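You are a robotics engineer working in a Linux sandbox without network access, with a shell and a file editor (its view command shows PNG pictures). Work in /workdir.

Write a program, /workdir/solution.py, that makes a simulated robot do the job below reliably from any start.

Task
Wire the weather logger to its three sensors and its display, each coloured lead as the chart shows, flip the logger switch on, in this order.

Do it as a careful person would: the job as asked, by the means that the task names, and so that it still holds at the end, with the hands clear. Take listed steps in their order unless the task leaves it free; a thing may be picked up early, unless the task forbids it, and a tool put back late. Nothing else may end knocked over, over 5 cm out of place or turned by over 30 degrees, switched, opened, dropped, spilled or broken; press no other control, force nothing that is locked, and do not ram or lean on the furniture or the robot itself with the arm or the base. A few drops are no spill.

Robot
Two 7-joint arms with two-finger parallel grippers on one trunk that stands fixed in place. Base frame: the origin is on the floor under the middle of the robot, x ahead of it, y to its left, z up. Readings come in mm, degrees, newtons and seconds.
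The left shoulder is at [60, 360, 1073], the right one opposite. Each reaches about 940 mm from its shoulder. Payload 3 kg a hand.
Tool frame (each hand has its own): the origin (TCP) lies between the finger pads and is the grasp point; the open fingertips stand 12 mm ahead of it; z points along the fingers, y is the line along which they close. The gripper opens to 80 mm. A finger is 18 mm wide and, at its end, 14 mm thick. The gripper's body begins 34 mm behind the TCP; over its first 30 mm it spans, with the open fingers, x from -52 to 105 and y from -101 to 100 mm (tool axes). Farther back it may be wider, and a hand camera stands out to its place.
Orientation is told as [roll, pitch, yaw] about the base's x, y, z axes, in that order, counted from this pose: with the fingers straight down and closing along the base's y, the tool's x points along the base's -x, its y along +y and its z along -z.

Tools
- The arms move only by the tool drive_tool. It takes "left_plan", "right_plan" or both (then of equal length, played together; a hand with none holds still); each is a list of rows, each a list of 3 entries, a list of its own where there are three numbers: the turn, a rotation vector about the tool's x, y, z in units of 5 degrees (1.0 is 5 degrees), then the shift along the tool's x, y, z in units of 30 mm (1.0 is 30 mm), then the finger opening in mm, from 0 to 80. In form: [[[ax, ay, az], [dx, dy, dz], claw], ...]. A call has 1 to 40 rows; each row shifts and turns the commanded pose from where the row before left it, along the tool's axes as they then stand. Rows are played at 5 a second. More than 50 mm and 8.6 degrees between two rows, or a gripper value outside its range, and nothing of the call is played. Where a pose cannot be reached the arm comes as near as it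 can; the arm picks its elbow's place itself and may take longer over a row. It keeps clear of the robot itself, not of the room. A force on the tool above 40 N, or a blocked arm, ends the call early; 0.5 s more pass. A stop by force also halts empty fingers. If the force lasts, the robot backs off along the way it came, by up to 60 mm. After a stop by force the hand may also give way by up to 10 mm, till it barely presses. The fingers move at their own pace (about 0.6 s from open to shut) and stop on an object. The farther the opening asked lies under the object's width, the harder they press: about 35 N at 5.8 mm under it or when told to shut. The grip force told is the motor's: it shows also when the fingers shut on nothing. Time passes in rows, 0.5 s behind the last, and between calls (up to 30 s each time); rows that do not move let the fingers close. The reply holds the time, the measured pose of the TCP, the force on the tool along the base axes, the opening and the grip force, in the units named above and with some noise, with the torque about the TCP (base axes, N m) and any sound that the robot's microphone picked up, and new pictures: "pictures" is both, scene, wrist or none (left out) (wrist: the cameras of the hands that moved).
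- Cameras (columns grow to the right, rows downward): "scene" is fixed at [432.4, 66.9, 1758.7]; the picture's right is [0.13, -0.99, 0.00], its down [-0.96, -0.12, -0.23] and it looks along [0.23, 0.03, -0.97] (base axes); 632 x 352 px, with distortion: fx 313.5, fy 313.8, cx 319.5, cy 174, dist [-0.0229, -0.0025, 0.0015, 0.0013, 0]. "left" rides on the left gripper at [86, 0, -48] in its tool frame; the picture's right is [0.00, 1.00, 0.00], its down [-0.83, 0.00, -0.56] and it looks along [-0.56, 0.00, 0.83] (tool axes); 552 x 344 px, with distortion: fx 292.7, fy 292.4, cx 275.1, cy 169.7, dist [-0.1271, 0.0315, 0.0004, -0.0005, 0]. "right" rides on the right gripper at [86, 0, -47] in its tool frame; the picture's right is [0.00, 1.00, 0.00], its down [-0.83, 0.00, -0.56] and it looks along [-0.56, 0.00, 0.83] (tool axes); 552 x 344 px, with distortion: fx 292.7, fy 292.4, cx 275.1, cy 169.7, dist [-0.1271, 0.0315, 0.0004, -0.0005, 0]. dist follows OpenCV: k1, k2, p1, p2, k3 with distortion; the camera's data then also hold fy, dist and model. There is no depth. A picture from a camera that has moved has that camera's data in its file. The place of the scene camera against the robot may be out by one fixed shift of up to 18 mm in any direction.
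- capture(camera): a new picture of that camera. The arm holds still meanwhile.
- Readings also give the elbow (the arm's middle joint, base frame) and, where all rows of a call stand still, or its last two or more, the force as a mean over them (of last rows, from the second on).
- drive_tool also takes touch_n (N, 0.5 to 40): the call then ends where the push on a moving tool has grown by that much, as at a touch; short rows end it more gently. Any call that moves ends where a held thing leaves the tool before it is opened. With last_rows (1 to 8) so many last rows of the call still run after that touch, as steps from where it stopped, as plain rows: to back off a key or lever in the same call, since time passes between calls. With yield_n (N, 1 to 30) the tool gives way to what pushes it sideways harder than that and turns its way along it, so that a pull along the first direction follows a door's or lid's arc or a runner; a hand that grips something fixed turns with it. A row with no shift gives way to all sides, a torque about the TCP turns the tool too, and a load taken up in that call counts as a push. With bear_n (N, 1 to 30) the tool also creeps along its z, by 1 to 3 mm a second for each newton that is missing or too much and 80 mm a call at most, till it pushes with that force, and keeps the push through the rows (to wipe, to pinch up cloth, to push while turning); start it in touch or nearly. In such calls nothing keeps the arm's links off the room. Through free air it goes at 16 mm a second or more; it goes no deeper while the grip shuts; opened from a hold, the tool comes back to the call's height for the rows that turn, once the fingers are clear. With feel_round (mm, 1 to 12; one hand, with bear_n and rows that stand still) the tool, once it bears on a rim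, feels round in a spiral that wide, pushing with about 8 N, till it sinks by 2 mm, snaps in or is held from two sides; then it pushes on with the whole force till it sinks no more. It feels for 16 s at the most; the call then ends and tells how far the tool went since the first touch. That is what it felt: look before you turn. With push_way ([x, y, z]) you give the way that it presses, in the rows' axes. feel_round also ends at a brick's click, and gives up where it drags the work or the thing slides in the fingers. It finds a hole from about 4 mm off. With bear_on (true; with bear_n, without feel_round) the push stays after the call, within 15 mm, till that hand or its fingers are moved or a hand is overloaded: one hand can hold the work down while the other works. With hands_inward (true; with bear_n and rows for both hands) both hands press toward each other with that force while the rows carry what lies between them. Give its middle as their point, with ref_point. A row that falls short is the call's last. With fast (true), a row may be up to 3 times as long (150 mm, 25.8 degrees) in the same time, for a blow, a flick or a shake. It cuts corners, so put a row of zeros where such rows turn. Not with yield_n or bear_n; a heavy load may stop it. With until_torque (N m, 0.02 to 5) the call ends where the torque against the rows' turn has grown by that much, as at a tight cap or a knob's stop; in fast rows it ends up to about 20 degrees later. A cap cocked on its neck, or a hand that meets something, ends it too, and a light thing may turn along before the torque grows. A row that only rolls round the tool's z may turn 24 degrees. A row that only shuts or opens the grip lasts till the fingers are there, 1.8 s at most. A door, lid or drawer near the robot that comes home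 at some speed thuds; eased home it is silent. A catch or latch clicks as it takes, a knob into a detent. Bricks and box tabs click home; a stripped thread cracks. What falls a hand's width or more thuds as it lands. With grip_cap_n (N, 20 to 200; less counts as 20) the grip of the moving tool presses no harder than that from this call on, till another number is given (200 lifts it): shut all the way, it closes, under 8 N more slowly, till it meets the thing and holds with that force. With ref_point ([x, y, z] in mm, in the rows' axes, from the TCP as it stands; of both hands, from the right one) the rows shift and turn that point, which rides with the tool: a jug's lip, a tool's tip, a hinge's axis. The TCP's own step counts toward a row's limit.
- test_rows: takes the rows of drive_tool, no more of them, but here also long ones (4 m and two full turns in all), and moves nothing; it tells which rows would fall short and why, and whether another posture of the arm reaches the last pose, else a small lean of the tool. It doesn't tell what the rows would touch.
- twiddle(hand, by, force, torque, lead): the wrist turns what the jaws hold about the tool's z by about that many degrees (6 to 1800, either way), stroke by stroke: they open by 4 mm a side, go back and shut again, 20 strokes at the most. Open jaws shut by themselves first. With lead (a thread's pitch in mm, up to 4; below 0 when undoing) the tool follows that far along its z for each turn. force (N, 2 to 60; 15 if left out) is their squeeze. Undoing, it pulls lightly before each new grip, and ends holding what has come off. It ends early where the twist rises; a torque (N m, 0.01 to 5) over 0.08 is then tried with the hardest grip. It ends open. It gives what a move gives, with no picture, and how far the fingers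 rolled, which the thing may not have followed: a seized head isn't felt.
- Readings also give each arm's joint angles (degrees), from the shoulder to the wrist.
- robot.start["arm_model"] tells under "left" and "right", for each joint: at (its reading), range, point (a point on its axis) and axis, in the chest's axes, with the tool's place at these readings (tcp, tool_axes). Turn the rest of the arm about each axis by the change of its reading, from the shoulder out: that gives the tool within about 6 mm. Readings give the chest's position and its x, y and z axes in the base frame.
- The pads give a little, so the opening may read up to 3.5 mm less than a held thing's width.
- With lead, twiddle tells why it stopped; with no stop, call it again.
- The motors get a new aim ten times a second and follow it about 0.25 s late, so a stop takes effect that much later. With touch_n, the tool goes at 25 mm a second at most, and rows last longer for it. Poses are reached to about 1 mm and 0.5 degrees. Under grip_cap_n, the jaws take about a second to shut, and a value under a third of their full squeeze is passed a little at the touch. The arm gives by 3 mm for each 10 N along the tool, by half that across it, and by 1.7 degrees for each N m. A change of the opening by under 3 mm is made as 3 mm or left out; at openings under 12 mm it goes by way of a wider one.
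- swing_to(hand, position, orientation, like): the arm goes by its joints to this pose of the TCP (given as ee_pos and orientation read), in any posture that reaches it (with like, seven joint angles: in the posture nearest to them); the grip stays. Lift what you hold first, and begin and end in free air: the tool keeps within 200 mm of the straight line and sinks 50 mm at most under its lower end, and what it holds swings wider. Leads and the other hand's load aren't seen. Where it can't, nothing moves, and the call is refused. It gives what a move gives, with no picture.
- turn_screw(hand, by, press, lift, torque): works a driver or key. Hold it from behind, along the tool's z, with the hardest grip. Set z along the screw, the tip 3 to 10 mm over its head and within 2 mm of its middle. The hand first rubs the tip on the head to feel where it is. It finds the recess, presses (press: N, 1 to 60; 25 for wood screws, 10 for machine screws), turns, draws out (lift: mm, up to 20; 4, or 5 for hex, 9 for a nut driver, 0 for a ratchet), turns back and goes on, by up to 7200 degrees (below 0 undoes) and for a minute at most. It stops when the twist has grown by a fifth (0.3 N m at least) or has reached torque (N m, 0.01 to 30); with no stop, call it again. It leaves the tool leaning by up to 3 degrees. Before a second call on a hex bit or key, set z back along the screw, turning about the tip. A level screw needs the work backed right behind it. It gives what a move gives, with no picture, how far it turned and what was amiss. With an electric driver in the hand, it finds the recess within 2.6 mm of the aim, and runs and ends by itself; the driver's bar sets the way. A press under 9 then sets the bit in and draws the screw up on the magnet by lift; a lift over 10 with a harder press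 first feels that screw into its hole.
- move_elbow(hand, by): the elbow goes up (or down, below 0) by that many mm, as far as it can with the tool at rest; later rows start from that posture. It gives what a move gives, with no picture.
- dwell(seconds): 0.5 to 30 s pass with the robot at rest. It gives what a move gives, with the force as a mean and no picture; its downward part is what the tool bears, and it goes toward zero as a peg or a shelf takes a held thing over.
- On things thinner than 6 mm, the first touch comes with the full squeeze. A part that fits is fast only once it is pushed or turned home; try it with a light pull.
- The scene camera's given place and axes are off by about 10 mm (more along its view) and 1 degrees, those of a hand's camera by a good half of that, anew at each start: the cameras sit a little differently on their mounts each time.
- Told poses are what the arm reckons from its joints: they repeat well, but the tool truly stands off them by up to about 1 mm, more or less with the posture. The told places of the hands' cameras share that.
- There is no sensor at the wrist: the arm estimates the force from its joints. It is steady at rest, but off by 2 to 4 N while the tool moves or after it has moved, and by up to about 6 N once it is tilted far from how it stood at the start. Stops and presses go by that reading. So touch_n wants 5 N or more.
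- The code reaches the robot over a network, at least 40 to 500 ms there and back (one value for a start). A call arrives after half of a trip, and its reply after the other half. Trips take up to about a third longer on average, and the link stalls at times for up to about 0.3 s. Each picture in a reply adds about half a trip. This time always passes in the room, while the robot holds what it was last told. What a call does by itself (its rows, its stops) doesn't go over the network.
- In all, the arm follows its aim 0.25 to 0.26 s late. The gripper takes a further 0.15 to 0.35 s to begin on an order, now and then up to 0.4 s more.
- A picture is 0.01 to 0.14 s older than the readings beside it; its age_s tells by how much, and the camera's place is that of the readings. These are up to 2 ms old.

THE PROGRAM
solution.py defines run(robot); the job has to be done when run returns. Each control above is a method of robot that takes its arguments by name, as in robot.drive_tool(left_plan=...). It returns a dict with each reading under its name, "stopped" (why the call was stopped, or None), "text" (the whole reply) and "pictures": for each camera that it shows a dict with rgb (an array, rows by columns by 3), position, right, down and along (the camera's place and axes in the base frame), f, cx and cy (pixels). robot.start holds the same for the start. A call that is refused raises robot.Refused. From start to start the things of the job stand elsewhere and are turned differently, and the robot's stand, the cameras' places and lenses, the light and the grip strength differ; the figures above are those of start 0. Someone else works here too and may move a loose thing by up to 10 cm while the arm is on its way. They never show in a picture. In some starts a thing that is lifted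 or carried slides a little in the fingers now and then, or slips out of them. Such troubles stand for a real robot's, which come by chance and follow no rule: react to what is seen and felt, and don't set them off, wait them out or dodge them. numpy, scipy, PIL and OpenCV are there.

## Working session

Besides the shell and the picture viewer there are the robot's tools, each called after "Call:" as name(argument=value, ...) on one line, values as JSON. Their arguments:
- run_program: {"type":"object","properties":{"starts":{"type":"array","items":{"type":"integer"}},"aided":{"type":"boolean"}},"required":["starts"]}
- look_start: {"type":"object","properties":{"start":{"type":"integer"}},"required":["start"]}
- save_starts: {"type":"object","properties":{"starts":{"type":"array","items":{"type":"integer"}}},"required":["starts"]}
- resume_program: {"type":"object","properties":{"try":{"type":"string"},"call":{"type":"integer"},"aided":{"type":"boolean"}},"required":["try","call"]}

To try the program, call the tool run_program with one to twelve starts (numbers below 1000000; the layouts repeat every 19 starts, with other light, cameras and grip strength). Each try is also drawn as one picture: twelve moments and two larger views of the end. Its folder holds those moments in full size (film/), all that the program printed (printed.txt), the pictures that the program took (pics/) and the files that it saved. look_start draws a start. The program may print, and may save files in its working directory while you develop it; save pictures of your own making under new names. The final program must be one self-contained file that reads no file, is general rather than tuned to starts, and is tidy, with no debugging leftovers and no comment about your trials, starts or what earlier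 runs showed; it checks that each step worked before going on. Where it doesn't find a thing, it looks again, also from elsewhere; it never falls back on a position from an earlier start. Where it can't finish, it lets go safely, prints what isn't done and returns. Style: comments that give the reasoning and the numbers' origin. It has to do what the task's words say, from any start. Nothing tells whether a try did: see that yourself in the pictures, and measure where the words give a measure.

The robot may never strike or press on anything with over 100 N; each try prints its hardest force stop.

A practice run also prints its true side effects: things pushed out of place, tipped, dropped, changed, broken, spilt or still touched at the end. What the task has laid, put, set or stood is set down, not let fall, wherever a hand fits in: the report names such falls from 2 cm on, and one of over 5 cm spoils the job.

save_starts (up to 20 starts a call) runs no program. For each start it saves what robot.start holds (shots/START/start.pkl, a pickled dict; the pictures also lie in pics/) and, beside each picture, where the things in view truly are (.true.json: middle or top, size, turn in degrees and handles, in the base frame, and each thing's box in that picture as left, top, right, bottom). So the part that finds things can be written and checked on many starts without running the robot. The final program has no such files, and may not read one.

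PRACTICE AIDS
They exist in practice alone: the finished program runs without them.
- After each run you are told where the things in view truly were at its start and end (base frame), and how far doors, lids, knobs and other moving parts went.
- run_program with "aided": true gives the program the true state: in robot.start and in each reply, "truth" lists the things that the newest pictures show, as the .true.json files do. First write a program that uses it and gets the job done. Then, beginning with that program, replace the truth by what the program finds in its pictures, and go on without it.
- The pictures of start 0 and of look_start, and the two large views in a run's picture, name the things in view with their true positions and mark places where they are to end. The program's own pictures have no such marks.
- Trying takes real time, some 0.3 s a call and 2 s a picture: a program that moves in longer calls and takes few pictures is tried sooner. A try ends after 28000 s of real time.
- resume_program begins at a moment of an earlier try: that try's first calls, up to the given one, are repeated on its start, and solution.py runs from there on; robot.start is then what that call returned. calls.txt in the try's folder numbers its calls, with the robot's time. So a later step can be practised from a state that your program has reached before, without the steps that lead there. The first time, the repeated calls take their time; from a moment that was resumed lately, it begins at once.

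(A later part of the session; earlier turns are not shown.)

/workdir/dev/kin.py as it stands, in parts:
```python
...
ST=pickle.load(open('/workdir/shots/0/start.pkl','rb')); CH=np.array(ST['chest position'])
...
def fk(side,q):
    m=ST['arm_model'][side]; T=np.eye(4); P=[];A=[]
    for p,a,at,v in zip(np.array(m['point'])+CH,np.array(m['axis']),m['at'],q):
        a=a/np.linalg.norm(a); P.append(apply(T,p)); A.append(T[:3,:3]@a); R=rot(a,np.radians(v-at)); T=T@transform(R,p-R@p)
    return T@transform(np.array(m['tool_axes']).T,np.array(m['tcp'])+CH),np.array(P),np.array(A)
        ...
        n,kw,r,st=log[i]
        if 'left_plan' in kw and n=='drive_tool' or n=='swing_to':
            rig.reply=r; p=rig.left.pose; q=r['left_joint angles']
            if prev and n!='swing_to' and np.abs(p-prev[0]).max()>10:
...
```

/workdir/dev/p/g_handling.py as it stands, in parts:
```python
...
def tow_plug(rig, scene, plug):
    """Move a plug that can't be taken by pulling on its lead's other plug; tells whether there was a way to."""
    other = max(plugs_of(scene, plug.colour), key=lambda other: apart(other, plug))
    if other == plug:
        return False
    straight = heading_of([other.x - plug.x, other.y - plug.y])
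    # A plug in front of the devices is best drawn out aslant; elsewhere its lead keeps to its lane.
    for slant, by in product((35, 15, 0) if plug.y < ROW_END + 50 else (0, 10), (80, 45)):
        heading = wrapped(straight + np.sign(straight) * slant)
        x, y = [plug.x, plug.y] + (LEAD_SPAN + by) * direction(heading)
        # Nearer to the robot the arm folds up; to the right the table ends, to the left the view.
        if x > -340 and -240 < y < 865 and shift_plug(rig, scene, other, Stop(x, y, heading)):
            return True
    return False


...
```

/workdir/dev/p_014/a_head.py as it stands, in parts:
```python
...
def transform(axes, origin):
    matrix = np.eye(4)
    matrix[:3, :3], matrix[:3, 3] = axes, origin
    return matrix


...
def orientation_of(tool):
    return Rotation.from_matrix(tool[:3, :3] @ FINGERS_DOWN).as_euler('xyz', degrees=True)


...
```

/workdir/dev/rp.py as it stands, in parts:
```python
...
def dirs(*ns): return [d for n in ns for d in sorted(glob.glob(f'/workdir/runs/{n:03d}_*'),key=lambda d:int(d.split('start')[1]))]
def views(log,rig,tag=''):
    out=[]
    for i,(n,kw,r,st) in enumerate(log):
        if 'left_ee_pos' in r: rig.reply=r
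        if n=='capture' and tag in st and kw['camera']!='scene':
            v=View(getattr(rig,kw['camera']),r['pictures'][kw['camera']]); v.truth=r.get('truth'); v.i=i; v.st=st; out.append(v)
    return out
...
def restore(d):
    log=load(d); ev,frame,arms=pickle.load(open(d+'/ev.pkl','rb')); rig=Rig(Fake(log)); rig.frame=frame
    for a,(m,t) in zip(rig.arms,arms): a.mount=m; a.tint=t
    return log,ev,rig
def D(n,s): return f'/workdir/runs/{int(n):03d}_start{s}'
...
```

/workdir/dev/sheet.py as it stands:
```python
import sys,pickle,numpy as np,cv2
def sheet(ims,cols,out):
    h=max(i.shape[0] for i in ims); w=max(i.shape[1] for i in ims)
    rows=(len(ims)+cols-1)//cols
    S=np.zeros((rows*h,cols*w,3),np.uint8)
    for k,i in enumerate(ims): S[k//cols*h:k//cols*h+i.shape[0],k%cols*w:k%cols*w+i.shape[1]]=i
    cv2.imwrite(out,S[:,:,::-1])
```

```bash
cd /workdir/dev; cat > short.py <<'EOF'
"""short.py runs: free moves that fell short"""
from kin import *
np.set_printoptions(precision=0)
print(ST['arm_model']['left']['range'])
for d in dirs(*map(int,sys.argv[1:])):
    log,ev,rig=restore(d); prev={}
    for i,(n,kw,r,st) in enumerate(log):
        if 'left_ee_pos' not in r: continue
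        rig.reply=r
        for a in rig.arms:
            if n=='drive_tool' and a.side+'_plan' in kw and not (r['stopped'] and ('force' in r['stopped'] or 'left the' in r['stopped'])):
                T=prev[a.side]
                for w,s,_ in kw[a.side+'_plan']: T=T@transform(Rotation.from_rotvec(np.array(w)*5,degrees=True).as_matrix(),np.array(s)*30)
                e=np.linalg.norm((T-a.tool)[:3,3])
                if e>3 and 'rest' not in st:
                    _,p,y=orientation_of(T); print(d[-12:].replace('start',''),i,st.split('/')[-4:-2],a.side[0],np.array([*(rig.frame@T)[:3,3],-p,y]),round(e),np.array(r[a.side+'_joint angles']))
            prev[a.side]=a.tool
EOF
python3 short.py 13 14 15 16; python3 - <<'EOF'
from rp import *
log,ev,rig=restore(D(16,91)); print(log[535][2]['text'][:400]); print(log[531][2])
EOF
```

```text
[[-164.0, 164.0], [-99.0, 99.0], [-164.0, 164.0], [6.0, 174.0], [-164.0, 164.0], [-33.0, 179.0], [-209.0, 119.0]]
/013_38 96 ['survey', 'travel'] r [ 411.  193. 1050.  -15.   -0.] 3 [27. 29. 35. 86. -4. 78. 60.]
/013_38 175 ['survey', 'travel'] r [ 411.  193. 1050.  -15.   -0.] 4 [26. 30. 37. 86. -5. 77. 62.]
/013_40 453 ['plug_in', 'push_home'] r [ 636. -200.  786.   32.    0.] 8 [ 33.  38. -10. 131.  22. -18.   2.]
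/013_40 455 ['plug_in', 'let_go'] r [ 604. -200.  826.   31.    0.] 7 [ 37.  30. -14. 137.  24. -16.   1.]
/013_40 485 ['plug_in', 'push_home'] r [636.   7. 786.  32.   0.] 8 [ 65.  49. -31. 112.  -1.   0.  49.]
/013_40 487 ['plug_in', 'let_go'] r [604.   7. 826.  32.   0.] 7 [ 70.  42. -35. 118.  -2.   1.  49.]
/013_40 517 ['switch_on', 'push_knob'] l [677. -20. 821.  -0. -90.] 4 [ 21.  50.  13.  82. -13.  50. -52.]
/013_40 518 ['switch_on', 'push_knob'] l [677.  -5. 861.  -0. -90.] 4 [ 20.  45.  14.  84. -12.  52. -52.]
/013_42 188 ['plug_in', 'push_home'] r [ 720. -167.  785.   32.   -0.] 3 [ 35.  47. -17. 112.   8.  -7.  18.]
/013_42 189 ['plug_in', 'push_home'] r [ 737. -168.  784.   32.    0.] 8 [ 35.  48. -17. 110.   8.  -4.  18.]
/013_42 191 ['plug_in', 'let_go'] r [ 703. -167.  824.   31.   -0.] 10 [ 37.  41. -19. 116.   8.  -4.  18.]
/013_42 201 ['pick', 'travel'] r [484. 102. 826.  -0. 116.] 3 [ 45.  34.   3. 110.  -3.  37. -66.]
/013_42 216 ['plug_in', 'push_home'] r [738. -93. 785.  32.  -0.] 9 [ 48.  53. -24. 102.  24.   2.  13.]
/013_42 218 ['plug_in', 'let_go'] r [704. -92. 825.  31.   0.] 9 [ 51.  46. -26. 109.  24.   2.  13.]
/013_42 282 ['plug_in', 'push_home'] l [737. 132. 785.  32.   0.] 8 [-117.  -63.  137.   98.   80.   15.  -28.]
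/013_42 284 ['plug_in', 'let_go'] l [705. 132. 825.  31.   0.] 9 [-112.  -57.  134.  105.   79.   14.  -29.]
/013_42 400 ['plug_in', 'push_home'] r [ 735. -249.  785.   32.   -0.] 7 [ 20.  44.  -9. 114.  10.  -9.   5.]
/013_42 402 ['plug_in', 'let_go'] r [ 703. -249.  825.   31.    0.] 6 [ 23.  37. -12. 121.  11.  -8.   6.]
/013_42 430 ['plug_in', 'push_home'] r [735. -42. 786.  32.   0.] 7 [ 54.  57. -28.  97.  25.   6.  18.]
/013_42 432 ['plug_in', 'let_go'] r [703. -42. 826.  32.   0.] 7 [ 58.  50. -31. 104.  24.   6.  18.]
/013_42 464 ['switch_on', 'push_knob'] r [776. -69. 821.  -0.  90.] 5 [ 29.  61. -12.  61.  12.  59. -73.]
/013_42 465 ['switch_on', 'push_knob'] r [776. -55. 861.   0.  90.] 5 [ 31.  58. -14.  60.  13.  63. -72.]
/013_44 182 ['plug_in', 'push_home'] r [ 638. -218.  785.   32.   -0.] 9 [ 31.  38. -11. 132.  17. -19.   6.]
/013_44 184 ['plug_in', 'let_go'] r [ 604. -218.  825.   32.   -0.] 10 [ 34.  30. -14. 138.  18. -18.   5.]
/013_44 194 ['pick', 'travel'] r [381.  50. 826.  -0. 117.] 4 [ 68.  22. -15. 132.  12.  28. -74.]
/013_44 383 ['shift_plug', 'carry'] l [ 380. -211.  765.   -0.  -50.] 3 [ 73.  46. -13. 100.  16.  36.   1.]
/013_44 417 ['plug_in', 'push_home'] r [ 636. -300.  786.   32.   -0.] 7 [  5.  36.   7. 134.  24. -23. -16.]
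/013_44 419 ['plug_in', 'let_go'] r [ 604. -300.  826.   31.   -0.] 6 [  6.  28.   7. 141.  26. -21. -16.]
/013_44 448 ['plug_in', 'push_home'] r [637. -93. 786.  32.   0.] 7 [ 56.  44. -24. 122.  27.  -8.  14.]
/013_44 450 ['plug_in', 'let_go'] r [604. -93. 826.  31.   0.] 7 [ 61.  37. -28. 128.  28.  -7.  13.]
/013_44 481 ['switch_on', 'push_knob'] l [ 677. -119.  821.   -0.  -90.] 4 [ 25.  65.  22.  57. -23.  63. -44.]
/013_44 482 ['switch_on', 'push_knob'] l [ 677. -105.  861.   -0.  -90.] 5 [ 24.  59.  23.  61. -22.  64. -44.]
/013_48 199 ['plug_in', 'push_home'] r [ 638. -118.  784.   32.    0.] 10 [ 50.  42. -19. 124.  33. -11.   4.]
/013_48 201 ['plug_in', 'let_go'] r [ 603. -118.  824.   31.    0.] 11 [ 56.  36. -24. 129.  35. -10.   4.]
/013_48 232 ['plug_in', 'push_home'] r [638. -43. 784.  32.  -0.] 9 [ 60.  46. -31. 118. -10.  -5.  52.]
/013_48 234 ['plug_in', 'let_go'] r [604. -43. 824.  32.   0.] 9 [ 64.  39. -34. 124. -10.  -4.  51.]
/013_48 325 ['plug_in', 'push_home'] l [638.  58. 786.  32.  -0.] 10 [ 63.  47. -28. 118.  34.  -5.  12.]
/013_48 327 ['plug_in', 'let_go'] l [603.  58. 825.  31.  -0.] 10 [ 69.  41. -33. 123.  34.  -3.  12.]
/013_48 354 ['plug_in', 'push_home'] l [638. 265. 785.  32.  -0.] 9 [ 10.  37.   8. 132.  32. -23. -19.]
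/013_48 356 ['plug_in', 'let_go'] l [604. 265. 825.  32.  -0.] 11 [ 12.  29.   7. 138.  34. -21. -19.]
/013_48 407 ['plug_in', 'push_home'] r [ 636. -200.  785.   32.    0.] 8 [ 32.  38.  -9. 131.  23. -18.   1.]
/013_48 409 ['plug_in', 'let_go'] r [ 604. -200.  825.   31.    0.] 7 [ 37.  30. -14. 137.  26. -17.  -0.]
/013_48 437 ['plug_in', 'push_home'] r [636.   7. 785.  32.  -0.] 8 [ 65.  49. -31. 112.  -1.   1.  49.]
/013_48 439 ['plug_in', 'let_go'] r [604.   7. 825.  31.   0.] 7 [ 69.  42. -34. 118.  -1.   2.  49.]
/013_48 469 ['switch_on', 'push_knob'] l [676. -19. 820.  -0. -90.] 4 [ 22.  50.  13.  82. -13.  50. -51.]
/013_48 470 ['switch_on', 'push_knob'] l [676.  -5. 860.  -0. -90.] 4 [ 20.  45.  14.  84. -12.  52. -52.]
/013_49 70 ['pick', 'travel'] l [494. 195. 823.  -0.  96.] 3 [ 14.  14.   6. 144.  -3.  22. 119.]
/013_49 226 ['plug_in', 'push_home'] r [ 638. -118.  784.   32.    0.] 10 [ 50.  42. -20. 124.  32. -12.   6.]
/013_49 228 ['plug_in', 'let_go'] r [ 603. -118.  825.   31.    0.] 11 [ 56.  36. -24. 129.  33. -10.   5.]
/013_49 258 ['plug_in', 'push_home'] r [637. -43. 784.  32.  -0.] 10 [ 60.  46. -31. 119. -10.  -4.  52.]
/013_49 260 ['plug_in', 'let_go'] r [603. -43. 824.  32.  -0.] 10 [ 65.  40. -35. 124. -10.  -3.  52.]
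/013_49 489 ['plug_in', 'push_home'] l [622. 263. 786.  32.   0.] 3 [  8.  36.  10. 134.  32. -25. -19.]
/013_49 513 ['shift_plug', 'carry'] l [ 379. -109.  765.   -0.  -50.] 3 [ 85.  39. -27. 120.  36.  29. -18.]
/013_49 542 ['plug_in', 'push_home'] r [ 635. -200.  785.   32.   -0.] 7 [ 34.  38. -12. 131.  19. -18.   7.]
/013_49 544 ['plug_in', 'let_go'] r [ 603. -199.  825.   31.    0.] 7 [ 40.  30. -16. 137.  21. -16.   5.]
/013_49 575 ['plug_in', 'push_home'] r [635.   7. 785.  32.  -0.] 7 [ 65.  49. -32. 113.  -2.   0.  50.]
/013_49 577 ['plug_in', 'let_go'] r [603.   7. 825.  32.   0.] 7 [ 70.  42. -35. 119.  -2.   1.  50.]
/013_49 607 ['switch_on', 'push_knob'] l [676. -19. 820.  -0. -90.] 4 [ 22.  50.  13.  82. -13.  50. -52.]
/013_49 608 ['switch_on', 'push_knob'] l [677.  -5. 861.  -0. -90.] 4 [ 20.  45.  13.  85. -12.  52. -53.]
/013_53 101 ['rake_plug', 'travel'] l [564. 275. 829.  -0.  -0.] 3 [-17.  21.  25. 135. -18.  28.  23.]
/013_53 198 ['plug_in', 'push_home'] r [ 637. -118.  785.   32.    0.] 9 [ 51.  42. -21. 124.  28. -11.   9.]
/013_53 200 ['plug_in', 'let_go'] r [ 603. -118.  825.   31.    0.] 9 [ 57.  36. -26. 130.  30.  -9.   9.]
/013_53 231 ['plug_in', 'push_home'] r [637. -44. 785.  32.   0.] 8 [ 60.  46. -31. 118.  -9.  -5.  52.]
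/013_53 233 ['plug_in', 'let_go'] r [604. -43. 825.  32.   0.] 10 [ 65.  39. -34. 124.  -9.  -4.  51.]
/013_53 372 ['plug_in', 'push_home'] l [637. 264. 785.  32.   0.] 9 [ 25.  37. -14. 135.  -1. -21.  17.]
/013_53 374 ['plug_in', 'let_go'] l [604. 264. 823.  31.   0.] 9 [ 29.  29. -17. 141.   1. -20.  15.]
/013_53 426 ['plug_in', 'push_home'] r [ 636. -200.  786.   32.    0.] 7 [ 33.  38. -11. 131.  23. -17.   2.]
/013_53 428 ['plug_in', 'let_go'] r [ 604. -200.  826.   31.    0.] 7 [ 37.  30. -14. 137.  25. -16.   1.]
/013_53 459 ['plug_in', 'push_home'] r [636.   7. 786.  32.   0.] 8 [ 65.  49. -31. 113.   3.   0.  44.]
/013_53 461 ['plug_in', 'let_go'] r [603.   7. 826.  31.   0.] 7 [ 71.  43. -35. 118.   3.   2.  45.]
/013_53 491 ['switch_on', 'push_knob'] l [676. -20. 820.  -0. -90.] 4 [ 21.  50.  13.  82. -13.  50. -52.]
/013_53 492 ['switch_on', 'push_knob'] l [677.  -5. 861.  -0. -90.] 4 [ 20.  45.  14.  84. -12.  52. -53.]
/014_57 96 ['shift_plug', 'put_down'] l [481. 862. 745.  -0.  90.] 3 [-50.  47.   1. 100.  -1.  33.  41.]
/014_57 98 ['shift_plug', 'put_down'] l [481. 862. 778.   0.  90.] 3 [-51.  43.   1. 101.  -1.  35.  40.]
/014_57 118 ['pick', 'travel'] l [562. 252. 824.  -0. 103.] 3 [ 10.  20.   1. 134.  -2.  25. 117.]
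/014_57 173 ['shift_plug', 'put_down'] l [620. 821. 747.  30. -90.] 12 [ -45.   83.    0.   28.   20.   92. -139.]
/014_57 262 ['push_home', 'push_home'] r [688.   7. 785.  32.   0.] 9 [ 53.  51. -24. 102. -13.   6.  53.]
/014_57 264 ['plug_in', 'let_go'] r [654.   8. 826.  31.   0.] 10 [ 57.  45. -27. 108. -13.   5.  54.]
/014_57 295 ['push_home', 'push_home'] l [687. 156. 785.  32.  -0.] 9 [ 44.  46. -16. 112.  61.  -6. -27.]
/014_57 297 ['plug_in', 'let_go'] l [654. 156. 825.  31.  -0.] 10 [ 49.  40. -21. 118.  60.  -6. -26.]
/014_57 358 ['check_sockets', 'secure'] l [686. 232. 786.  32.   0.] 8 [ 29.  41. -18. 124.  -9. -14.  27.]
/014_57 360 ['secure', 'let_go'] l [653. 231. 827.  31.  -0.] 8 [ 32.  33. -20. 130.  -8. -13.  26.]
/014_57 387 ['push_home', 'push_home'] l [688. 106. 785.  32.  -0.] 9 [ 50.  47. -23. 114.  30.  -4.   8.]
/014_57 389 ['plug_in', 'let_go'] l [654. 106. 825.  31.  -0.] 10 [ 54.  41. -26. 120.  30.  -4.   8.]
/014_57 524 ['push_home', 'push_home'] r [ 676. -150.  786.   32.   -0.] 3 [ 43.  44. -22. 121.   2. -10.  28.]
/014_57 525 ['push_home', 'push_home'] r [ 687. -150.  787.   32.   -0.] 7 [ 41.  44. -21. 119.   1.  -8.  28.]
/014_57 527 ['plug_in', 'let_go'] r [ 655. -150.  826.   31.   -0.] 9 [ 45.  37. -24. 125.   2.  -8.  27.]
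/014_57 556 ['push_home', 'push_home'] r [686.  58. 786.  32.   0.] 7 [ 67.  60. -35.  94.  24.  12.  31.]
/014_57 558 ['plug_in', 'let_go'] r [653.  58. 825.  31.  -0.] 7 [ 72.  54. -38. 101.  23.  12.  32.]
/014_57 589 ['switch_on', 'push_knob'] l [727.  30. 822.  -0. -90.] 4 [ 17.  53.  13.  75. -13.  53. -57.]
/014_57 590 ['switch_on', 'push_knob'] l [727.  44. 862.  -0. -90.] 4 [ 16.  49.  13.  77. -12.  56. -58.]
/014_65 290 ['check_sockets', 'secure'] r [636. -42. 784.  32.  -0.] 9 [ 48.  43. -24. 112. -60.   1.  93.]
/014_65 292 ['secure', 'let_go'] r [602. -43. 825.  32.   0.] 9 [ 49.  35. -23. 118. -60.   3.  92.]
/014_65 317 ['push_home', 'push_home'] l [637. 107. 785.  32.  -0.] 9 [ 63.  48. -28. 114.  82.  -2. -35.]
/014_65 319 ['plug_in', 'let_go'] l [604. 107. 824.  31.  -0.] 10 [ 70.  42. -34. 121.  76.  -1. -29.]
/014_65 395 ['push_home', 'push_home'] l [637.  57. 785.  32.   0.] 10 [ 62.  47. -28. 119.  28.  -4.  18.]
/014_65 397 ['plug_in', 'let_go'] l [603.  57. 825.  31.  -0.] 10 [ 68.  41. -32. 124.  28.  -4.  18.]
/014_65 445 ['push_home', 'push_home'] l [636. 264. 784.  32.   0.] 8 [ 21.  36.  -7. 134.  12. -21.   4.]
/014_65 447 ['plug_in', 'let_go'] l [604. 263. 824.  31.  -0.] 9 [ 23.  28.  -9. 140.  14. -20.   3.]
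/014_65 467 ['carry', 'carry'] l [ 379. -111.  765.   -0.  -50.] 3 [ 93.  43. -35. 118.  44.  34. -23.]
/014_65 496 ['push_home', 'push_home'] r [ 636. -200.  786.   32.   -0.] 8 [ 31.  38.  -8. 130.  27. -18.  -2.]
/014_65 498 ['plug_in', 'let_go'] r [ 603. -200.  826.   31.   -0.] 7 [ 36.  30. -11. 136.  30. -17.  -3.]
/014_65 529 ['push_home', 'push_home'] r [635.   8. 786.  32.  -0.] 7 [ 65.  49. -31. 112.  -1.   1.  48.]
/014_65 531 ['plug_in', 'let_go'] r [603.   7. 826.  32.   0.] 7 [ 69.  42. -34. 119.  -2.   1.  48.]
/014_65 561 ['switch_on', 'push_knob'] l [676. -19. 820.  -0. -90.] 4 [ 22.  49.  12.  83. -12.  49. -52.]
/014_65 562 ['switch_on', 'push_knob'] l [676.  -5. 861.  -0. -90.] 4 [ 20.  45.  13.  85. -12.  52. -52.]
/014_68 357 ['carry', 'carry'] l [280. 167. 764.  -0. 142.] 3 [-62. -29. 127. 162.  90.  23. 120.]
/014_68 360 ['attempt', 'put_down'] l [278. 170. 773.   0. 141.] 8 [-62. -30. 126. 162.  90.  24. 119.]
/014_68 361 ['wire_lead', 'attempt'] l [300. 153. 954.   0. 141.] 190 [-62. -29. 126. 162.  90.  23. 119.]
/014_69 95 ['shift_plug', 'put_down'] r [ 430. -108.  743.    0. -110.] 3 [-84. -46. 129. 137.  75.  35.  94.]
/014_69 97 ['shift_plug', 'put_down'] r [ 430. -108.  776.    0. -110.] 3 [-80. -43. 125. 139.  70.  36.  96.]
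/014_75 90 ['survey', 'travel'] r [ 410.   32. 1049.  -15.    0.] 3 [ 15.   4.  30. 116.   8.  71.  42.]
/014_75 103 ['shift_plug', 'put_down'] l [429. 812. 743.  -0.  90.] 4 [-51.  39.   0. 117.  -0.  24.  40.]
/014_75 105 ['shift_plug', 'put_down'] l [429. 812. 776.   0.  90.] 4 [-51.  35.  -0. 118.  -0.  27.  39.]
/014_75 178 ['carry', 'carry'] l [380. -28. 764.  -0. -50.] 3 [ 86.  34. -30. 132.  43.  24. -30.]
/014_75 325 ['check_sockets', 'secure'] l [637. 106. 784.  32.  -0.] 8 [ 54.  43. -33. 123. -33. -10.  67.]
/014_75 327 ['secure', 'let_go'] l [604. 107. 824.  31.  -1.] 7 [ 59.  36. -37. 129. -33.  -9.  66.]
/014_75 408 ['plug_in', 'pick'] l [486. 225. 745.  32.   8.] 12 [ 66.  44. -39. 154.  -3. -33.  52.]
/014_75 421 ['plug_in', 'pick'] l [486. 225. 745.  32.   8.] 10 [ 66.  44. -39. 154.  -5. -33.  54.]
/014_75 650 ['push_home', 'push_home'] r [ 637. -200.  785.   31.    0.] 8 [ 32.  38.  -9. 131.  23. -18.   1.]
/014_75 652 ['plug_in', 'let_go'] r [ 604. -200.  825.   31.    0.] 7 [ 37.  30. -13. 136.  26. -16.  -0.]
/014_75 692 ['push_home', 'push_home'] r [626.   8. 786.  32.  -0.] 4 [ 66.  49. -32. 114.   2.  -0.  47.]
/014_75 693 ['push_home', 'push_home'] r [637.   8. 785.  32.  -0.] 7 [ 64.  49. -31. 112.   2.   1.  46.]
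/014_75 695 ['plug_in', 'let_go'] r [605.   7. 825.  31.   0.] 9 [ 70.  43. -35. 118.   1.   2.  46.]
/014_75 725 ['switch_on', 'push_knob'] l [677. -19. 820.  -0. -90.] 4 [ 22.  50.  12.  82. -12.  49. -52.]
/014_75 726 ['switch_on', 'push_knob'] l [677.  -5. 860.  -0. -90.] 4 [ 21.  45.  13.  84. -12.  52. -53.]
/015_76 217 ['plug_in', 'push_home'] r [687. -68. 786.  32.  -0.] 8 [ 55.  50. -26. 111.  23.  -2.  19.]
/015_76 219 ['plug_in', 'let_go'] r [654. -68. 826.  32.  -0.] 7 [ 60.  43. -31. 117.  22.  -1.  19.]
/015_76 283 ['plug_in', 'push_home'] l [688. 157. 786.  32.  -0.] 9 [ 42.  45. -16. 116.  44.  -8. -12.]
/015_76 285 ['plug_in', 'let_go'] l [655. 157. 827.  31.  -0.] 10 [ 46.  38. -19. 121.  44.  -7. -12.]
/015_76 378 ['plug_in', 'push_home'] l [688. 314. 786.  32.   0.] 9 [  5.  39.   5. 125.  27. -17. -20.]
/015_76 380 ['plug_in', 'let_go'] l [654. 314. 826.  31.  -0.] 10 [  5.  32.   5. 131.  27. -16. -20.]
/015_76 429 ['plug_in', 'push_home'] r [ 686. -150.  787.   32.    0.] 7 [ 41.  44. -18. 118.  23.  -9.   7.]
/015_76 431 ['plug_in', 'let_go'] r [ 654. -150.  827.   32.    0.] 6 [ 47.  37. -22. 124.  24.  -8.   7.]
/015_76 459 ['plug_in', 'push_home'] r [686.  57. 787.  32.   0.] 7 [ 56.  54. -25.  95.  -9.  10.  53.]
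/015_76 461 ['plug_in', 'let_go'] r [654.  57. 827.  31.   1.] 7 [ 60.  48. -28. 101. -10.  10.  54.]
/015_76 489 ['push_knob', 'travel'] l [727.  62. 861.  -0. -90.] 3 [ 14.  48.  12.  80. -12.  54. -60.]
/015_76 492 ['switch_on', 'push_knob'] l [727.  30. 821.  -0. -90.] 5 [ 17.  54.  12.  75. -12.  53. -58.]
/015_76 493 ['switch_on', 'push_knob'] l [727.  45. 860.  -0. -90.] 5 [ 16.  49.  13.  77. -12.  55. -59.]
/015_78 249 ['plug_in', 'push_home'] r [ 638. -118.  785.   32.   -0.] 9 [ 51.  42. -20. 124.  30. -11.   8.]
/015_78 251 ['plug_in', 'let_go'] r [ 604. -118.  826.   31.   -0.] 10 [ 57.  36. -25. 130.  31. -10.   7.]
< truncated lines 143-163 >
... -45.]
/015_87 223 ['plug_in', 'push_home'] r [ 637. -119.  785.   32.   -0.] 8 [ 51.  42. -20. 124.  30. -11.   8.]
/015_87 225 ['plug_in', 'let_go'] r [ 604. -118.  825.   31.   -0.] 6 [ 57.  36. -26. 130.  31. -10.   8.]
/015_87 426 ['shift_plug', 'put_down'] l [676. 977. 747.  30.  69.] 13 [-34.  92. -35.  26.  24.  39.  29.]
/015_87 444 ['survey', 'travel'] r [ 359.  142. 1050.  -15.    0.] 4 [ 44.  12.  12. 105.  11.  72.  52.]
/015_88 197 ['plug_in', 'push_home'] r [ 637. -118.  785.   32.   -0.] 9 [ 52.  43. -20. 124.  33. -11.   6.]
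/015_88 199 ['plug_in', 'let_go'] r [ 604. -117.  825.   32.    0.] 7 [ 56.  36. -24. 130.  34. -11.   5.]
/015_88 230 ['plug_in', 'push_home'] r [638. -43. 785.  32.  -0.] 9 [ 60.  46. -31. 118. -10.  -5.  52.]
/015_88 232 ['plug_in', 'let_go'] r [604. -43. 825.  32.   0.] 8 [ 65.  39. -34. 124. -10.  -4.  51.]
/015_88 261 ['plug_in', 'push_home'] l [638. 107. 785.  32.  -0.] 9 [ 67.  50. -33. 113.  88.   1. -38.]
/015_88 263 ['plug_in', 'let_go'] l [604. 107. 824.  31.  -0.] 10 [ 72.  44. -37. 120.  81.   1. -32.]
/015_88 407 ['plug_in', 'push_home'] r [ 626. -200.  787.   32.   -0.] 3 [ 34.  37. -11. 132.  23. -19.   3.]
/015_88 408 ['plug_in', 'push_home'] r [ 637. -200.  786.   32.   -0.] 7 [ 32.  38. -10. 131.  22. -17.   2.]
/015_88 410 ['plug_in', 'let_go'] r [ 604. -200.  826.   31.    0.] 9 [ 37.  30. -14. 136.  25. -16.   1.]
/015_88 437 ['plug_in', 'push_home'] r [636.   7. 787.  32.   0.] 8 [ 64.  48. -30. 113.  -2.   0.  48.]
/015_88 439 ['plug_in', 'let_go'] r [604.   7. 827.  31.   1.] 7 [ 69.  42. -34. 118.  -2.   2.  48.]
/015_88 469 ['switch_on', 'push_knob'] l [676. -19. 820.  -0. -90.] 4 [ 22.  50.  12.  82. -12.  50. -52.]
/015_88 470 ['switch_on', 'push_knob'] l [676.  -5. 860.  -0. -90.] 5 [ 21.  45.  13.  84. -12.  52. -53.]
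/015_94 85 ['shift_plug', 'put_down'] l [500. 812. 777.  -0.  90.] 3 [-42.  40.  -3. 107.   4.  33.  41.]
/015_94 193 ['plug_in', 'push_home'] r [ 638. -118.  786.   32.   -0.] 10 [ 51.  42. -18. 122.  43. -11.  -5.]
/015_94 195 ['plug_in', 'let_go'] r [ 604. -117.  826.   31.   -0.] 9 [ 58.  36. -24. 128.  45.  -9.  -5.]
/015_94 422 ['plug_in', 'push_home'] r [ 636. -200.  787.   32.   -0.] 8 [ 32.  38.  -8. 130.  31. -18.  -5.]
/015_94 424 ['plug_in', 'let_go'] r [ 604. -200.  827.   31.    0.] 7 [ 34.  30. -10. 136.  32. -17.  -6.]
/015_94 455 ['plug_in', 'push_home'] r [636.   7. 788.  32.  -0.] 8 [ 64.  48. -31. 112.  -1.   2.  48.]
/015_94 457 ['plug_in', 'let_go'] r [604.   7. 827.  31.   0.] 7 [ 70.  42. -35. 118.  -1.   2.  48.]
/015_94 487 ['switch_on', 'push_knob'] l [677. -19. 821.  -0. -90.] 4 [ 22.  50.  12.  82. -12.  50. -52.]
/015_94 488 ['switch_on', 'push_knob'] l [677.  -5. 861.  -0. -90.] 4 [ 21.  45.  13.  84. -11.  52. -53.]
/016_91 385 ['plug_in', 'push_home'] r [ 636. -118.  785.   32.   -0.] 10 [ 53.  42. -27. 126.   4. -11.  33.]
/016_91 387 ['plug_in', 'let_go'] r [ 601. -118.  826.   31.   -0.] 9 [ 58.  35. -31. 132.   4. -10.  32.]
/016_91 436 ['plug_in', 'push_home'] r [637. -43. 786.  32.  -0.] 9 [ 65.  48. -30. 116.  34.  -2.  14.]
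/016_91 438 ['plug_in', 'let_go'] r [603. -43. 826.  31.   0.] 9 [ 71.  42. -34. 122.  34.  -2.  14.]
/016_91 535 ['plug_in', 'pick'] l [376. 151. 747.  32. -68.] 19 [-30.  44.  46. 164.   2. -32. -67.]
/016_91 536 ['wire_lead', 'attempt'] l [367. 177. 955.  32. -68.] 75 [-79.  23.  88. 174. -27. -12. -36.]
/016_91 550 ['plug_in', 'pick'] l [376. 151. 747.  32. -69.] 18 [-28.  43.  43. 164.  -2. -33. -63.]
/016_91 551 ['wire_lead', 'attempt'] l [366. 177. 955.  32. -68.] 61 [-90.  25.  99. 175. -22.  -7. -39.]
/016_97 92 ['rake_plug', 'travel'] l [565. 313. 830.  -0.   0.] 4 [  7.  19.  -2. 136.   0.  26.   5.]
/016_97 249 ['plug_in', 'push_home'] r [ 621. -119.  786.   32.   -0.] 3 [ 51.  41. -18. 126.  35. -13.   3.]
/016_97 316 ['plug_in', 'push_home'] l [637. 107. 785.  32.   0.] 9 [ 72.  53. -38. 113.  90.   6. -37.]
/016_97 318 ['plug_in', 'let_go'] l [605. 107. 825.  31.  -0.] 9 [ 76.  46. -40. 119.  86.   4. -34.]
/016_97 435 ['plug_in', 'push_home'] l [636. 265. 785.  32.   0.] 10 [ 10.  36.   8. 132.  35. -23. -21.]
/016_97 436 ['plug_in', 'push_home'] l [612. 264. 786.  31.  -0.] 12 [  7.  37.  11. 134.  32. -26. -20.]
/016_97 437 ['plug_in', 'push_home'] l [612. 264. 787.  32.   0.] 3 [  8.  36.  11. 136.  33. -26. -20.]
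/016_97 439 ['attempt', 'put_down'] l [530. 264. 748.  32.   0.] 30 [ 37.  34. -22. 151.  -2. -33.  24.]
/016_97 527 ['plug_in', 'push_home'] r [ 635. -200.  786.   32.    0.] 7 [ 33.  38. -11. 131.  20. -18.   4.]
/016_97 529 ['plug_in', 'let_go'] r [ 603. -200.  827.   31.    0.] 7 [ 38.  30. -15. 137.  23. -16.   3.]
/016_97 540 ['pick', 'travel'] r [372.  59. 827.  -0. 120.] 3 [ 32.  22.  20. 133. -17.  28. -54.]
/016_97 561 ['plug_in', 'push_home'] r [635.   7. 786.  32.   0.] 9 [ 65.  49. -31. 113.   2.   1.  46.]
/016_97 562 ['plug_in', 'push_home'] r [616.   8. 786.  31.   0.] 10 [ 66.  49. -32. 113.   2.  -1.  46.]
/016_97 569 ['plug_in', 'push_home'] r [637.   7. 787.  32.   0.] 9 [ 65.  49. -31. 112.   2.   1.  45.]
/016_97 571 ['plug_in', 'let_go'] r [603.   7. 826.  31.   0.] 8 [ 70.  42. -35. 118.   2.   2.  45.]
/016_97 580 ['wire_lead', 'secure'] r [637.   6. 786.  32.   0.] 9 [ 65.  49. -31. 112.   1.   1.  46.]
/016_97 582 ['secure', 'let_go'] r [603.   7. 826.  31.   1.] 8 [ 70.  43. -35. 118.   1.   2.  46.]
/016_97 591 ['wire_lead', 'secure'] r [636.   7. 787.  32.  -0.] 9 [ 65.  49. -31. 112.   0.   1.  47.]
/016_97 593 ['secure', 'let_go'] r [602.   7. 826.  31.   0.] 8 [ 70.  43. -35. 118.  -0.   2.  48.]
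/016_97 602 ['wire_lead', 'secure'] r [636.   8. 786.  32.   0.] 7 [ 65.  49. -31. 112.  -1.   1.  48.]
/016_97 604 ['secure', 'let_go'] r [604.   7. 826.  31.   0.] 7 [ 70.  43. -35. 118.  -1.   1.  48.]
/016_97 633 ['check_sockets', 'secure'] r [636.   8. 787.  32.  -0.] 9 [ 45.  43. -15. 107. -56.   9.  90.]
/016_97 635 ['secure', 'let_go'] r [603.   8. 826.  31.   0.] 8 [ 47.  36. -17. 113. -58.  10.  91.]
/016_97 642 ['check_sockets', 'secure'] r [636.   7. 787.  32.   0.] 10 [ 46.  44. -16. 107. -56.   8.  90.]
/016_97 644 ['secure', 'let_go'] r [602.   8. 825.  31.   0.] 9 [ 48.  36. -17. 113. -56.  10.  90.]
/016_97 649 ['check_sockets', 'secure'] r [637.   7. 787.  32.  -0.] 9 [ 47.  44. -18. 108. -54.   8.  89.]
/016_97 651 ['secure', 'let_go'] r [602.   7. 826.  31.   0.] 9 [ 49.  36. -18. 113. -55.   9.  89.]
/016_97 682 ['check_sockets', 'secure'] r [637.   7. 786.  32.   0.] 9 [ 46.  44. -16. 107. -56.   8.  90.]
/016_97 684 ['secure', 'let_go'] r [603.   8. 825.  31.   1.] 8 [ 48.  36. -17. 113. -57.   9.  90.]
/016_97 693 ['check_sockets', 'secure'] r [636.   7. 787.  32.   0.] 9 [ 46.  44. -17. 107. -56.   8.  90.]
/016_97 695 ['secure', 'let_go'] r [602.   8. 825.  32.   0.] 8 [ 48.  37. -18. 113. -56.   9.  90.]
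/016_97 700 ['check_sockets', 'secure'] r [637.   7. 787.  32.   0.] 8 [ 47.  44. -18. 108. -53.   8.  88.]
/016_97 702 ['secure', 'let_go'] r [603.   7. 826.  31.   0.] 8 [ 49.  37. -19. 113. -54.   8.  89.]
/016_97 730 ['check_sockets', 'secure'] r [637.   7. 787.  32.  -0.] 9 [ 61.  47. -30. 112. -17.   1.  62.]
/016_97 732 ['secure', 'let_go'] r [603.   8. 827.  32.   0.] 8 [ 66.  41. -33. 118. -18.   2.  62.]
/016_97 741 ['check_sockets', 'secure'] r [636.   7. 787.  32.  -0.] 9 [ 61.  47. -29. 112. -18.   2.  62.]
/016_97 743 ['secure', 'let_go'] r [603.   8. 826.  31.   0.] 8 [ 65.  41. -33. 118. -18.   3.  62.]
/016_97 749 ['check_sockets', 'secure'] r [637.   7. 787.  32.   0.] 8 [ 61.  47. -29. 112. -18.   2.  62.]
/016_97 751 ['secure', 'let_go'] r [604.   7. 826.  31.   0.] 8 [ 65.  41. -33. 118. -18.   2.  62.]
/016_97 786 ['check_sockets', 'secure'] r [637.   7. 787.  32.   0.] 10 [ 46.  44. -17. 108. -55.   8.  89.]
/016_97 788 ['secure', 'let_go'] r [602.   7. 825.  31.   1.] 9 [ 48.  37. -18. 113. -56.   9.  89.]
/016_97 797 ['check_sockets', 'secure'] r [636.   6. 787.  32.  -0.] 8 [ 47.  44. -18. 108. -53.   7.  88.]
/016_97 799 ['secure', 'let_go'] r [603.   7. 826.  31.   0.] 8 [ 50.  37. -20. 113. -54.   9.  89.]
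/016_97 808 ['check_sockets', 'secure'] r [636.   7. 787.  32.  -0.] 9 [ 47.  44. -18. 108. -54.   8.  89.]
/016_97 810 ['secure', 'let_go'] r [602.   8. 825.  31.   0.] 9 [ 49.  37. -19. 113. -54.   9.  89.]
/016_97 838 ['check_sockets', 'secure'] r [636.   7. 787.  32.   0.] 8 [ 61.  47. -29. 112. -15.   1.  60.]
/016_97 840 ['secure', 'let_go'] r [603.   7. 826.  31.   0.] 8 [ 66.  41. -33. 118. -16.   2.  60.]
/016_97 846 ['check_sockets', 'secure'] r [637.   7. 787.  32.  -0.] 9 [ 61.  48. -30. 112. -16.   2.  60.]
/016_97 848 ['secure', 'let_go'] r [603.   7. 826.  31.   0.] 8 [ 66.  41. -33. 118. -16.   2.  61.]
/016_97 855 ['check_sockets', 'secure'] r [637.   7. 786.  32.   0.] 8 [ 61.  47. -29. 112. -17.   1.  61.]
/016_97 857 ['secure', 'let_go'] r [603.   8. 826.  31.   0.] 7 [ 66.  41. -33. 118. -17.   2.  61.]
/016_97 882 ['check_sockets', 'secure'] r [637.   7. 787.  32.  -0.] 9 [ 46.  44. -16. 107. -56.   8.  90.]
/016_97 884 ['secure', 'let_go'] r [603.   8. 825.  31.   0.] 8 [ 48.  36. -17. 113. -57.  10.  90.]
/016_97 893 ['check_sockets', 'secure'] r [636.   7. 787.  32.   0.] 9 [ 47.  44. -17. 108. -54.   8.  89.]
/016_97 895 ['secure', 'let_go'] r [603.   7. 826.  31.  -0.] 9 [ 48.  36. -18. 113. -55.   9.  89.]
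/016_97 904 ['check_sockets', 'secure'] r [637.   7. 787.  32.  -0.] 9 [ 47.  44. -18. 108. -52.   8.  87.]
/016_97 906 ['secure', 'let_go'] r [603.   7. 827.  31.   0.] 9 [ 50.  37. -20. 114. -53.   8.  88.]
/016_97 953 ['push_knob', 'travel'] l [677.  12. 861.  -0. -90.] 3 [ 17.  44.  16.  88. -14.  51. -53.]
/016_97 956 ['switch_on', 'push_knob'] l [677. -20. 821.  -0. -90.] 5 [ 20.  50.  15.  82. -15.  50. -51.]
/016_97 957 ['switch_on', 'push_knob'] l [677.  -5. 862.  -0. -90.] 5 [ 18.  45.  16.  85. -14.  52. -51.]
016_106 60 ['shift_plug', 'carry'] l [359. 813. 766.  -0.  90.] 3 [-54.  32.  -2. 126.   2.  22.  32.]
016_106 240 ['plug_in', 'push_home'] r [ 637. -118.  786.   32.    0.] 9 [ 51.  42. -20. 124.  33. -11.   5.]
016_106 242 ['plug_in', 'let_go'] r [ 604. -118.  826.   32.    0.] 9 [ 55.  35. -23. 130.  33. -10.   4.]
016_106 273 ['plug_in', 'push_home'] r [637. -43. 785.  32.  -0.] 9 [ 60.  46. -30. 118.  -9.  -4.  51.]
016_106 275 ['plug_in', 'let_go'] r [603. -43. 825.  31.   0.] 10 [ 64.  39. -34. 124.  -9.  -3.  50.]
016_106 335 ['plug_in', 'push_home'] l [638. 183. 785.  32.  -0.] 8 [-97. -65. 123. 119. 112.  24. -50.]
016_106 337 ['plug_in', 'let_go'] l [605. 183. 825.  32.  -0.] 8 [-91. -59. 119. 125. 108.  24. -49.]
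016_106 438 ['shift_plug', 'carry'] l [ 380. -110.  766.   -0.  -50.] 4 [ 88.  41. -30. 118.  39.  31. -20.]
016_106 471 ['plug_in', 'push_home'] r [ 637. -200.  787.   32.   -0.] 8 [ 31.  38.  -7. 130.  31. -18.  -5.]
016_106 473 ['plug_in', 'let_go'] r [ 604. -199.  827.   31.   -0.] 7 [ 36.  30. -11. 136.  33. -17.  -6.]
016_106 498 ['plug_in', 'push_home'] r [636.   7. 787.  32.  -0.] 7 [ 64.  49. -31. 112.  -1.   2.  48.]
016_106 500 ['plug_in', 'let_go'] r [604.   8. 827.  31.  -0.] 7 [ 69.  42. -34. 118.  -1.   2.  48.]
016_106 530 ['switch_on', 'push_knob'] l [676. -19. 821.  -0. -90.] 4 [ 22.  49.  12.  83. -12.  49. -52.]
016_106 531 ['switch_on', 'push_knob'] l [677.  -4. 861.  -0. -90.] 4 [ 21.  45.  13.  84. -12.  53. -53.]
016_107 259 ['plug_in', 'push_home'] r [638. -43. 786.  32.  -0.] 9 [ 60.  46. -31. 118.  -7.  -4.  49.]
016_107 261 ['plug_in', 'let_go'] r [604. -43. 826.  32.   0.] 11 [ 65.  40. -34. 124.  -7.  -4.  49.]
016_107 388 ['plug_in', 'push_home'] l [638. 264. 786.  32.  -0.] 9 [ 10.  36.   8. 132.  33. -23. -20.]
016_107 390 ['plug_in', 'let_go'] l [604. 264. 826.  31.  -0.] 10 [ 12.  29.   7. 138.  35. -21. -20.]
016_107 444 ['plug_in', 'push_home'] r [ 637. -200.  786.   32.   -0.] 8 [ 31.  38.  -8. 130.  28. -18.  -3.]
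016_107 446 ['plug_in', 'let_go'] r [ 604. -199.  825.   31.    0.] 7 [ 36.  30. -11. 136.  31. -16.  -4.]
016_107 477 ['plug_in', 'push_home'] r [636.   8. 786.  32.   0.] 7 [ 64.  49. -31. 112.  -1.   1.  48.]
016_107 479 ['plug_in', 'let_go'] r [603.   8. 827.  31.   0.] 7 [ 70.  42. -35. 118.  -1.   2.  48.]
016_107 509 ['switch_on', 'push_knob'] l [677. -19. 821.  -0. -90.] 4 [ 22.  50.  12.  82. -13.  50. -52.]
016_107 510 ['switch_on', 'push_knob'] l [678.  -5. 862.  -0. -90.] 4 [ 20.  45.  13.  84. -12.  53. -53.]
time: 1085.6
left_ee_pos: [377.1, 150.7, 765.9]
left_orientation: [-0.3, -32.1, -68.1]
left_ft_force: [0.7, -0.4, 0.4]
left_torque: [0.06, 0.0, -0.04]
left_opening: 25.9
left_gripper_force: 0.0
left_joint angles: [-30.3, 43.7, 46.3, 164.5, 1.9, -32.5, -67.0]
left_elbow: [314.1, 438.9, 1261.9]
left hand out of reach, approached as far as the arm can: row 1 (row 1: joint 6 at its end (1 is at the sh
{'stopped': None, 'text': 'every row is in reach', 'every row is in reach': '', 'truth': [{'name': 'blue lead', 'centre': [531.0, 146.0, 754.0], 'corners': [[464.0, 129.0, 733.0], [616.0, 107.0, 775.0], [616.0, 182.0, 775.0], [482.0, 177.0, 738.0]], 'top_z': 775.0}, {'name': 'blue plug', 'centre': [638.0, 182.0, 775.0], 'size': [14.0, 12.0, 49.0], 'yaw': -90.0, 'tilt': 90, 'foot_top_z': [769.0, 781.0]}, {'name': 'blue plug', 'centre': [638.0, 107.0, 775.0], 'size': [14.0, 12.0, 49.0], 'yaw': -90.0, 'tilt': 90, 'foot_top_z': [769.0, 781.0]}, {'name': 'red lead', 'centre': [533.0, -77.0, 753.0], 'corners': [[477.0, -41.0, 735.0], [491.0, -114.0, 739.0], [616.0, -118.0, 775.0], [616.0, -42.0, 774.0]], 'top_z': 775.0}, {'name': 'red plug', 'centre': [639.0, -43.0, 775.0], 'size': [12.0, 12.0, 50.0], 'yaw': -91.0, 'tilt': 91, 'foot_top_z': [768.0, 781.0]}, {'name':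 'red plug', 'centre': [639.0, -118.0, 775.0], 'size': [12.0, 12.0, 50.0], 'yaw': -90.0, 'tilt': 90, 'foot_top_z': [769.0, 781.0]}, {'name': 'yellow lead', 'centre': [394.0, 331.0, 733.0], 'corners': [[371.0, 162.0, 736.0], [371.0, 162.0, 736.0], [473.0, 491.0, 737.0], [473.0, 491.0, 737.0]], 'top_z': 737.0}, {'name': 'yellow plug', 'centre': [484.0, 510.0, 736.0], 'size': [14.0, 12.0, 49.0], 'yaw': -29.0, 'tilt': 89, 'foot_top_z': [730.0, 743.0]}, {'name': 'yellow plug', 'centre': [380.0, 141.0, 736.0], 'size': [14.0, 12.0, 49.0], 'yaw': -157.0, 'tilt': 90, 'foot_top_z': [730.0, 742.0]}, {'name': 'green lead', 'centre': [479.0, 567.0, 733.0], 'corners': [[484.0, 744.0, 735.0], [532.0, 401.0, 735.0], [532.0, 401.0, 735.0], [484.0, 744.0, 735.0]], 'top_z': 735.0}, {'name': 'green plug', 'centre': [489.0, 764.0, 735.0], 'size': [16.0, 10.0, 45.0], 'yaw': -13.0, 'tilt': 90, 'foot_top_z': [730.0, 740.0]}, {'name': 'green plug', 'centre': [543.0, 384.0, 735.0], 'size': [16.0, 10.0, 45.0], 'yaw': -147.0, 'tilt': 90, 'foot_top_z': [730.0, 740.0]}, {'name': 'logger switch', 'centre': [677.0, -10.0, 815.0], 'handles': [[677.0, -10.0, 816.0]], 'moves': 'slides', 'axis': [0.0, -1.0, 0.0], 'now': 0.0, 'shut_open': [0.0, 22.0]}], 'pictures': {}}
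```

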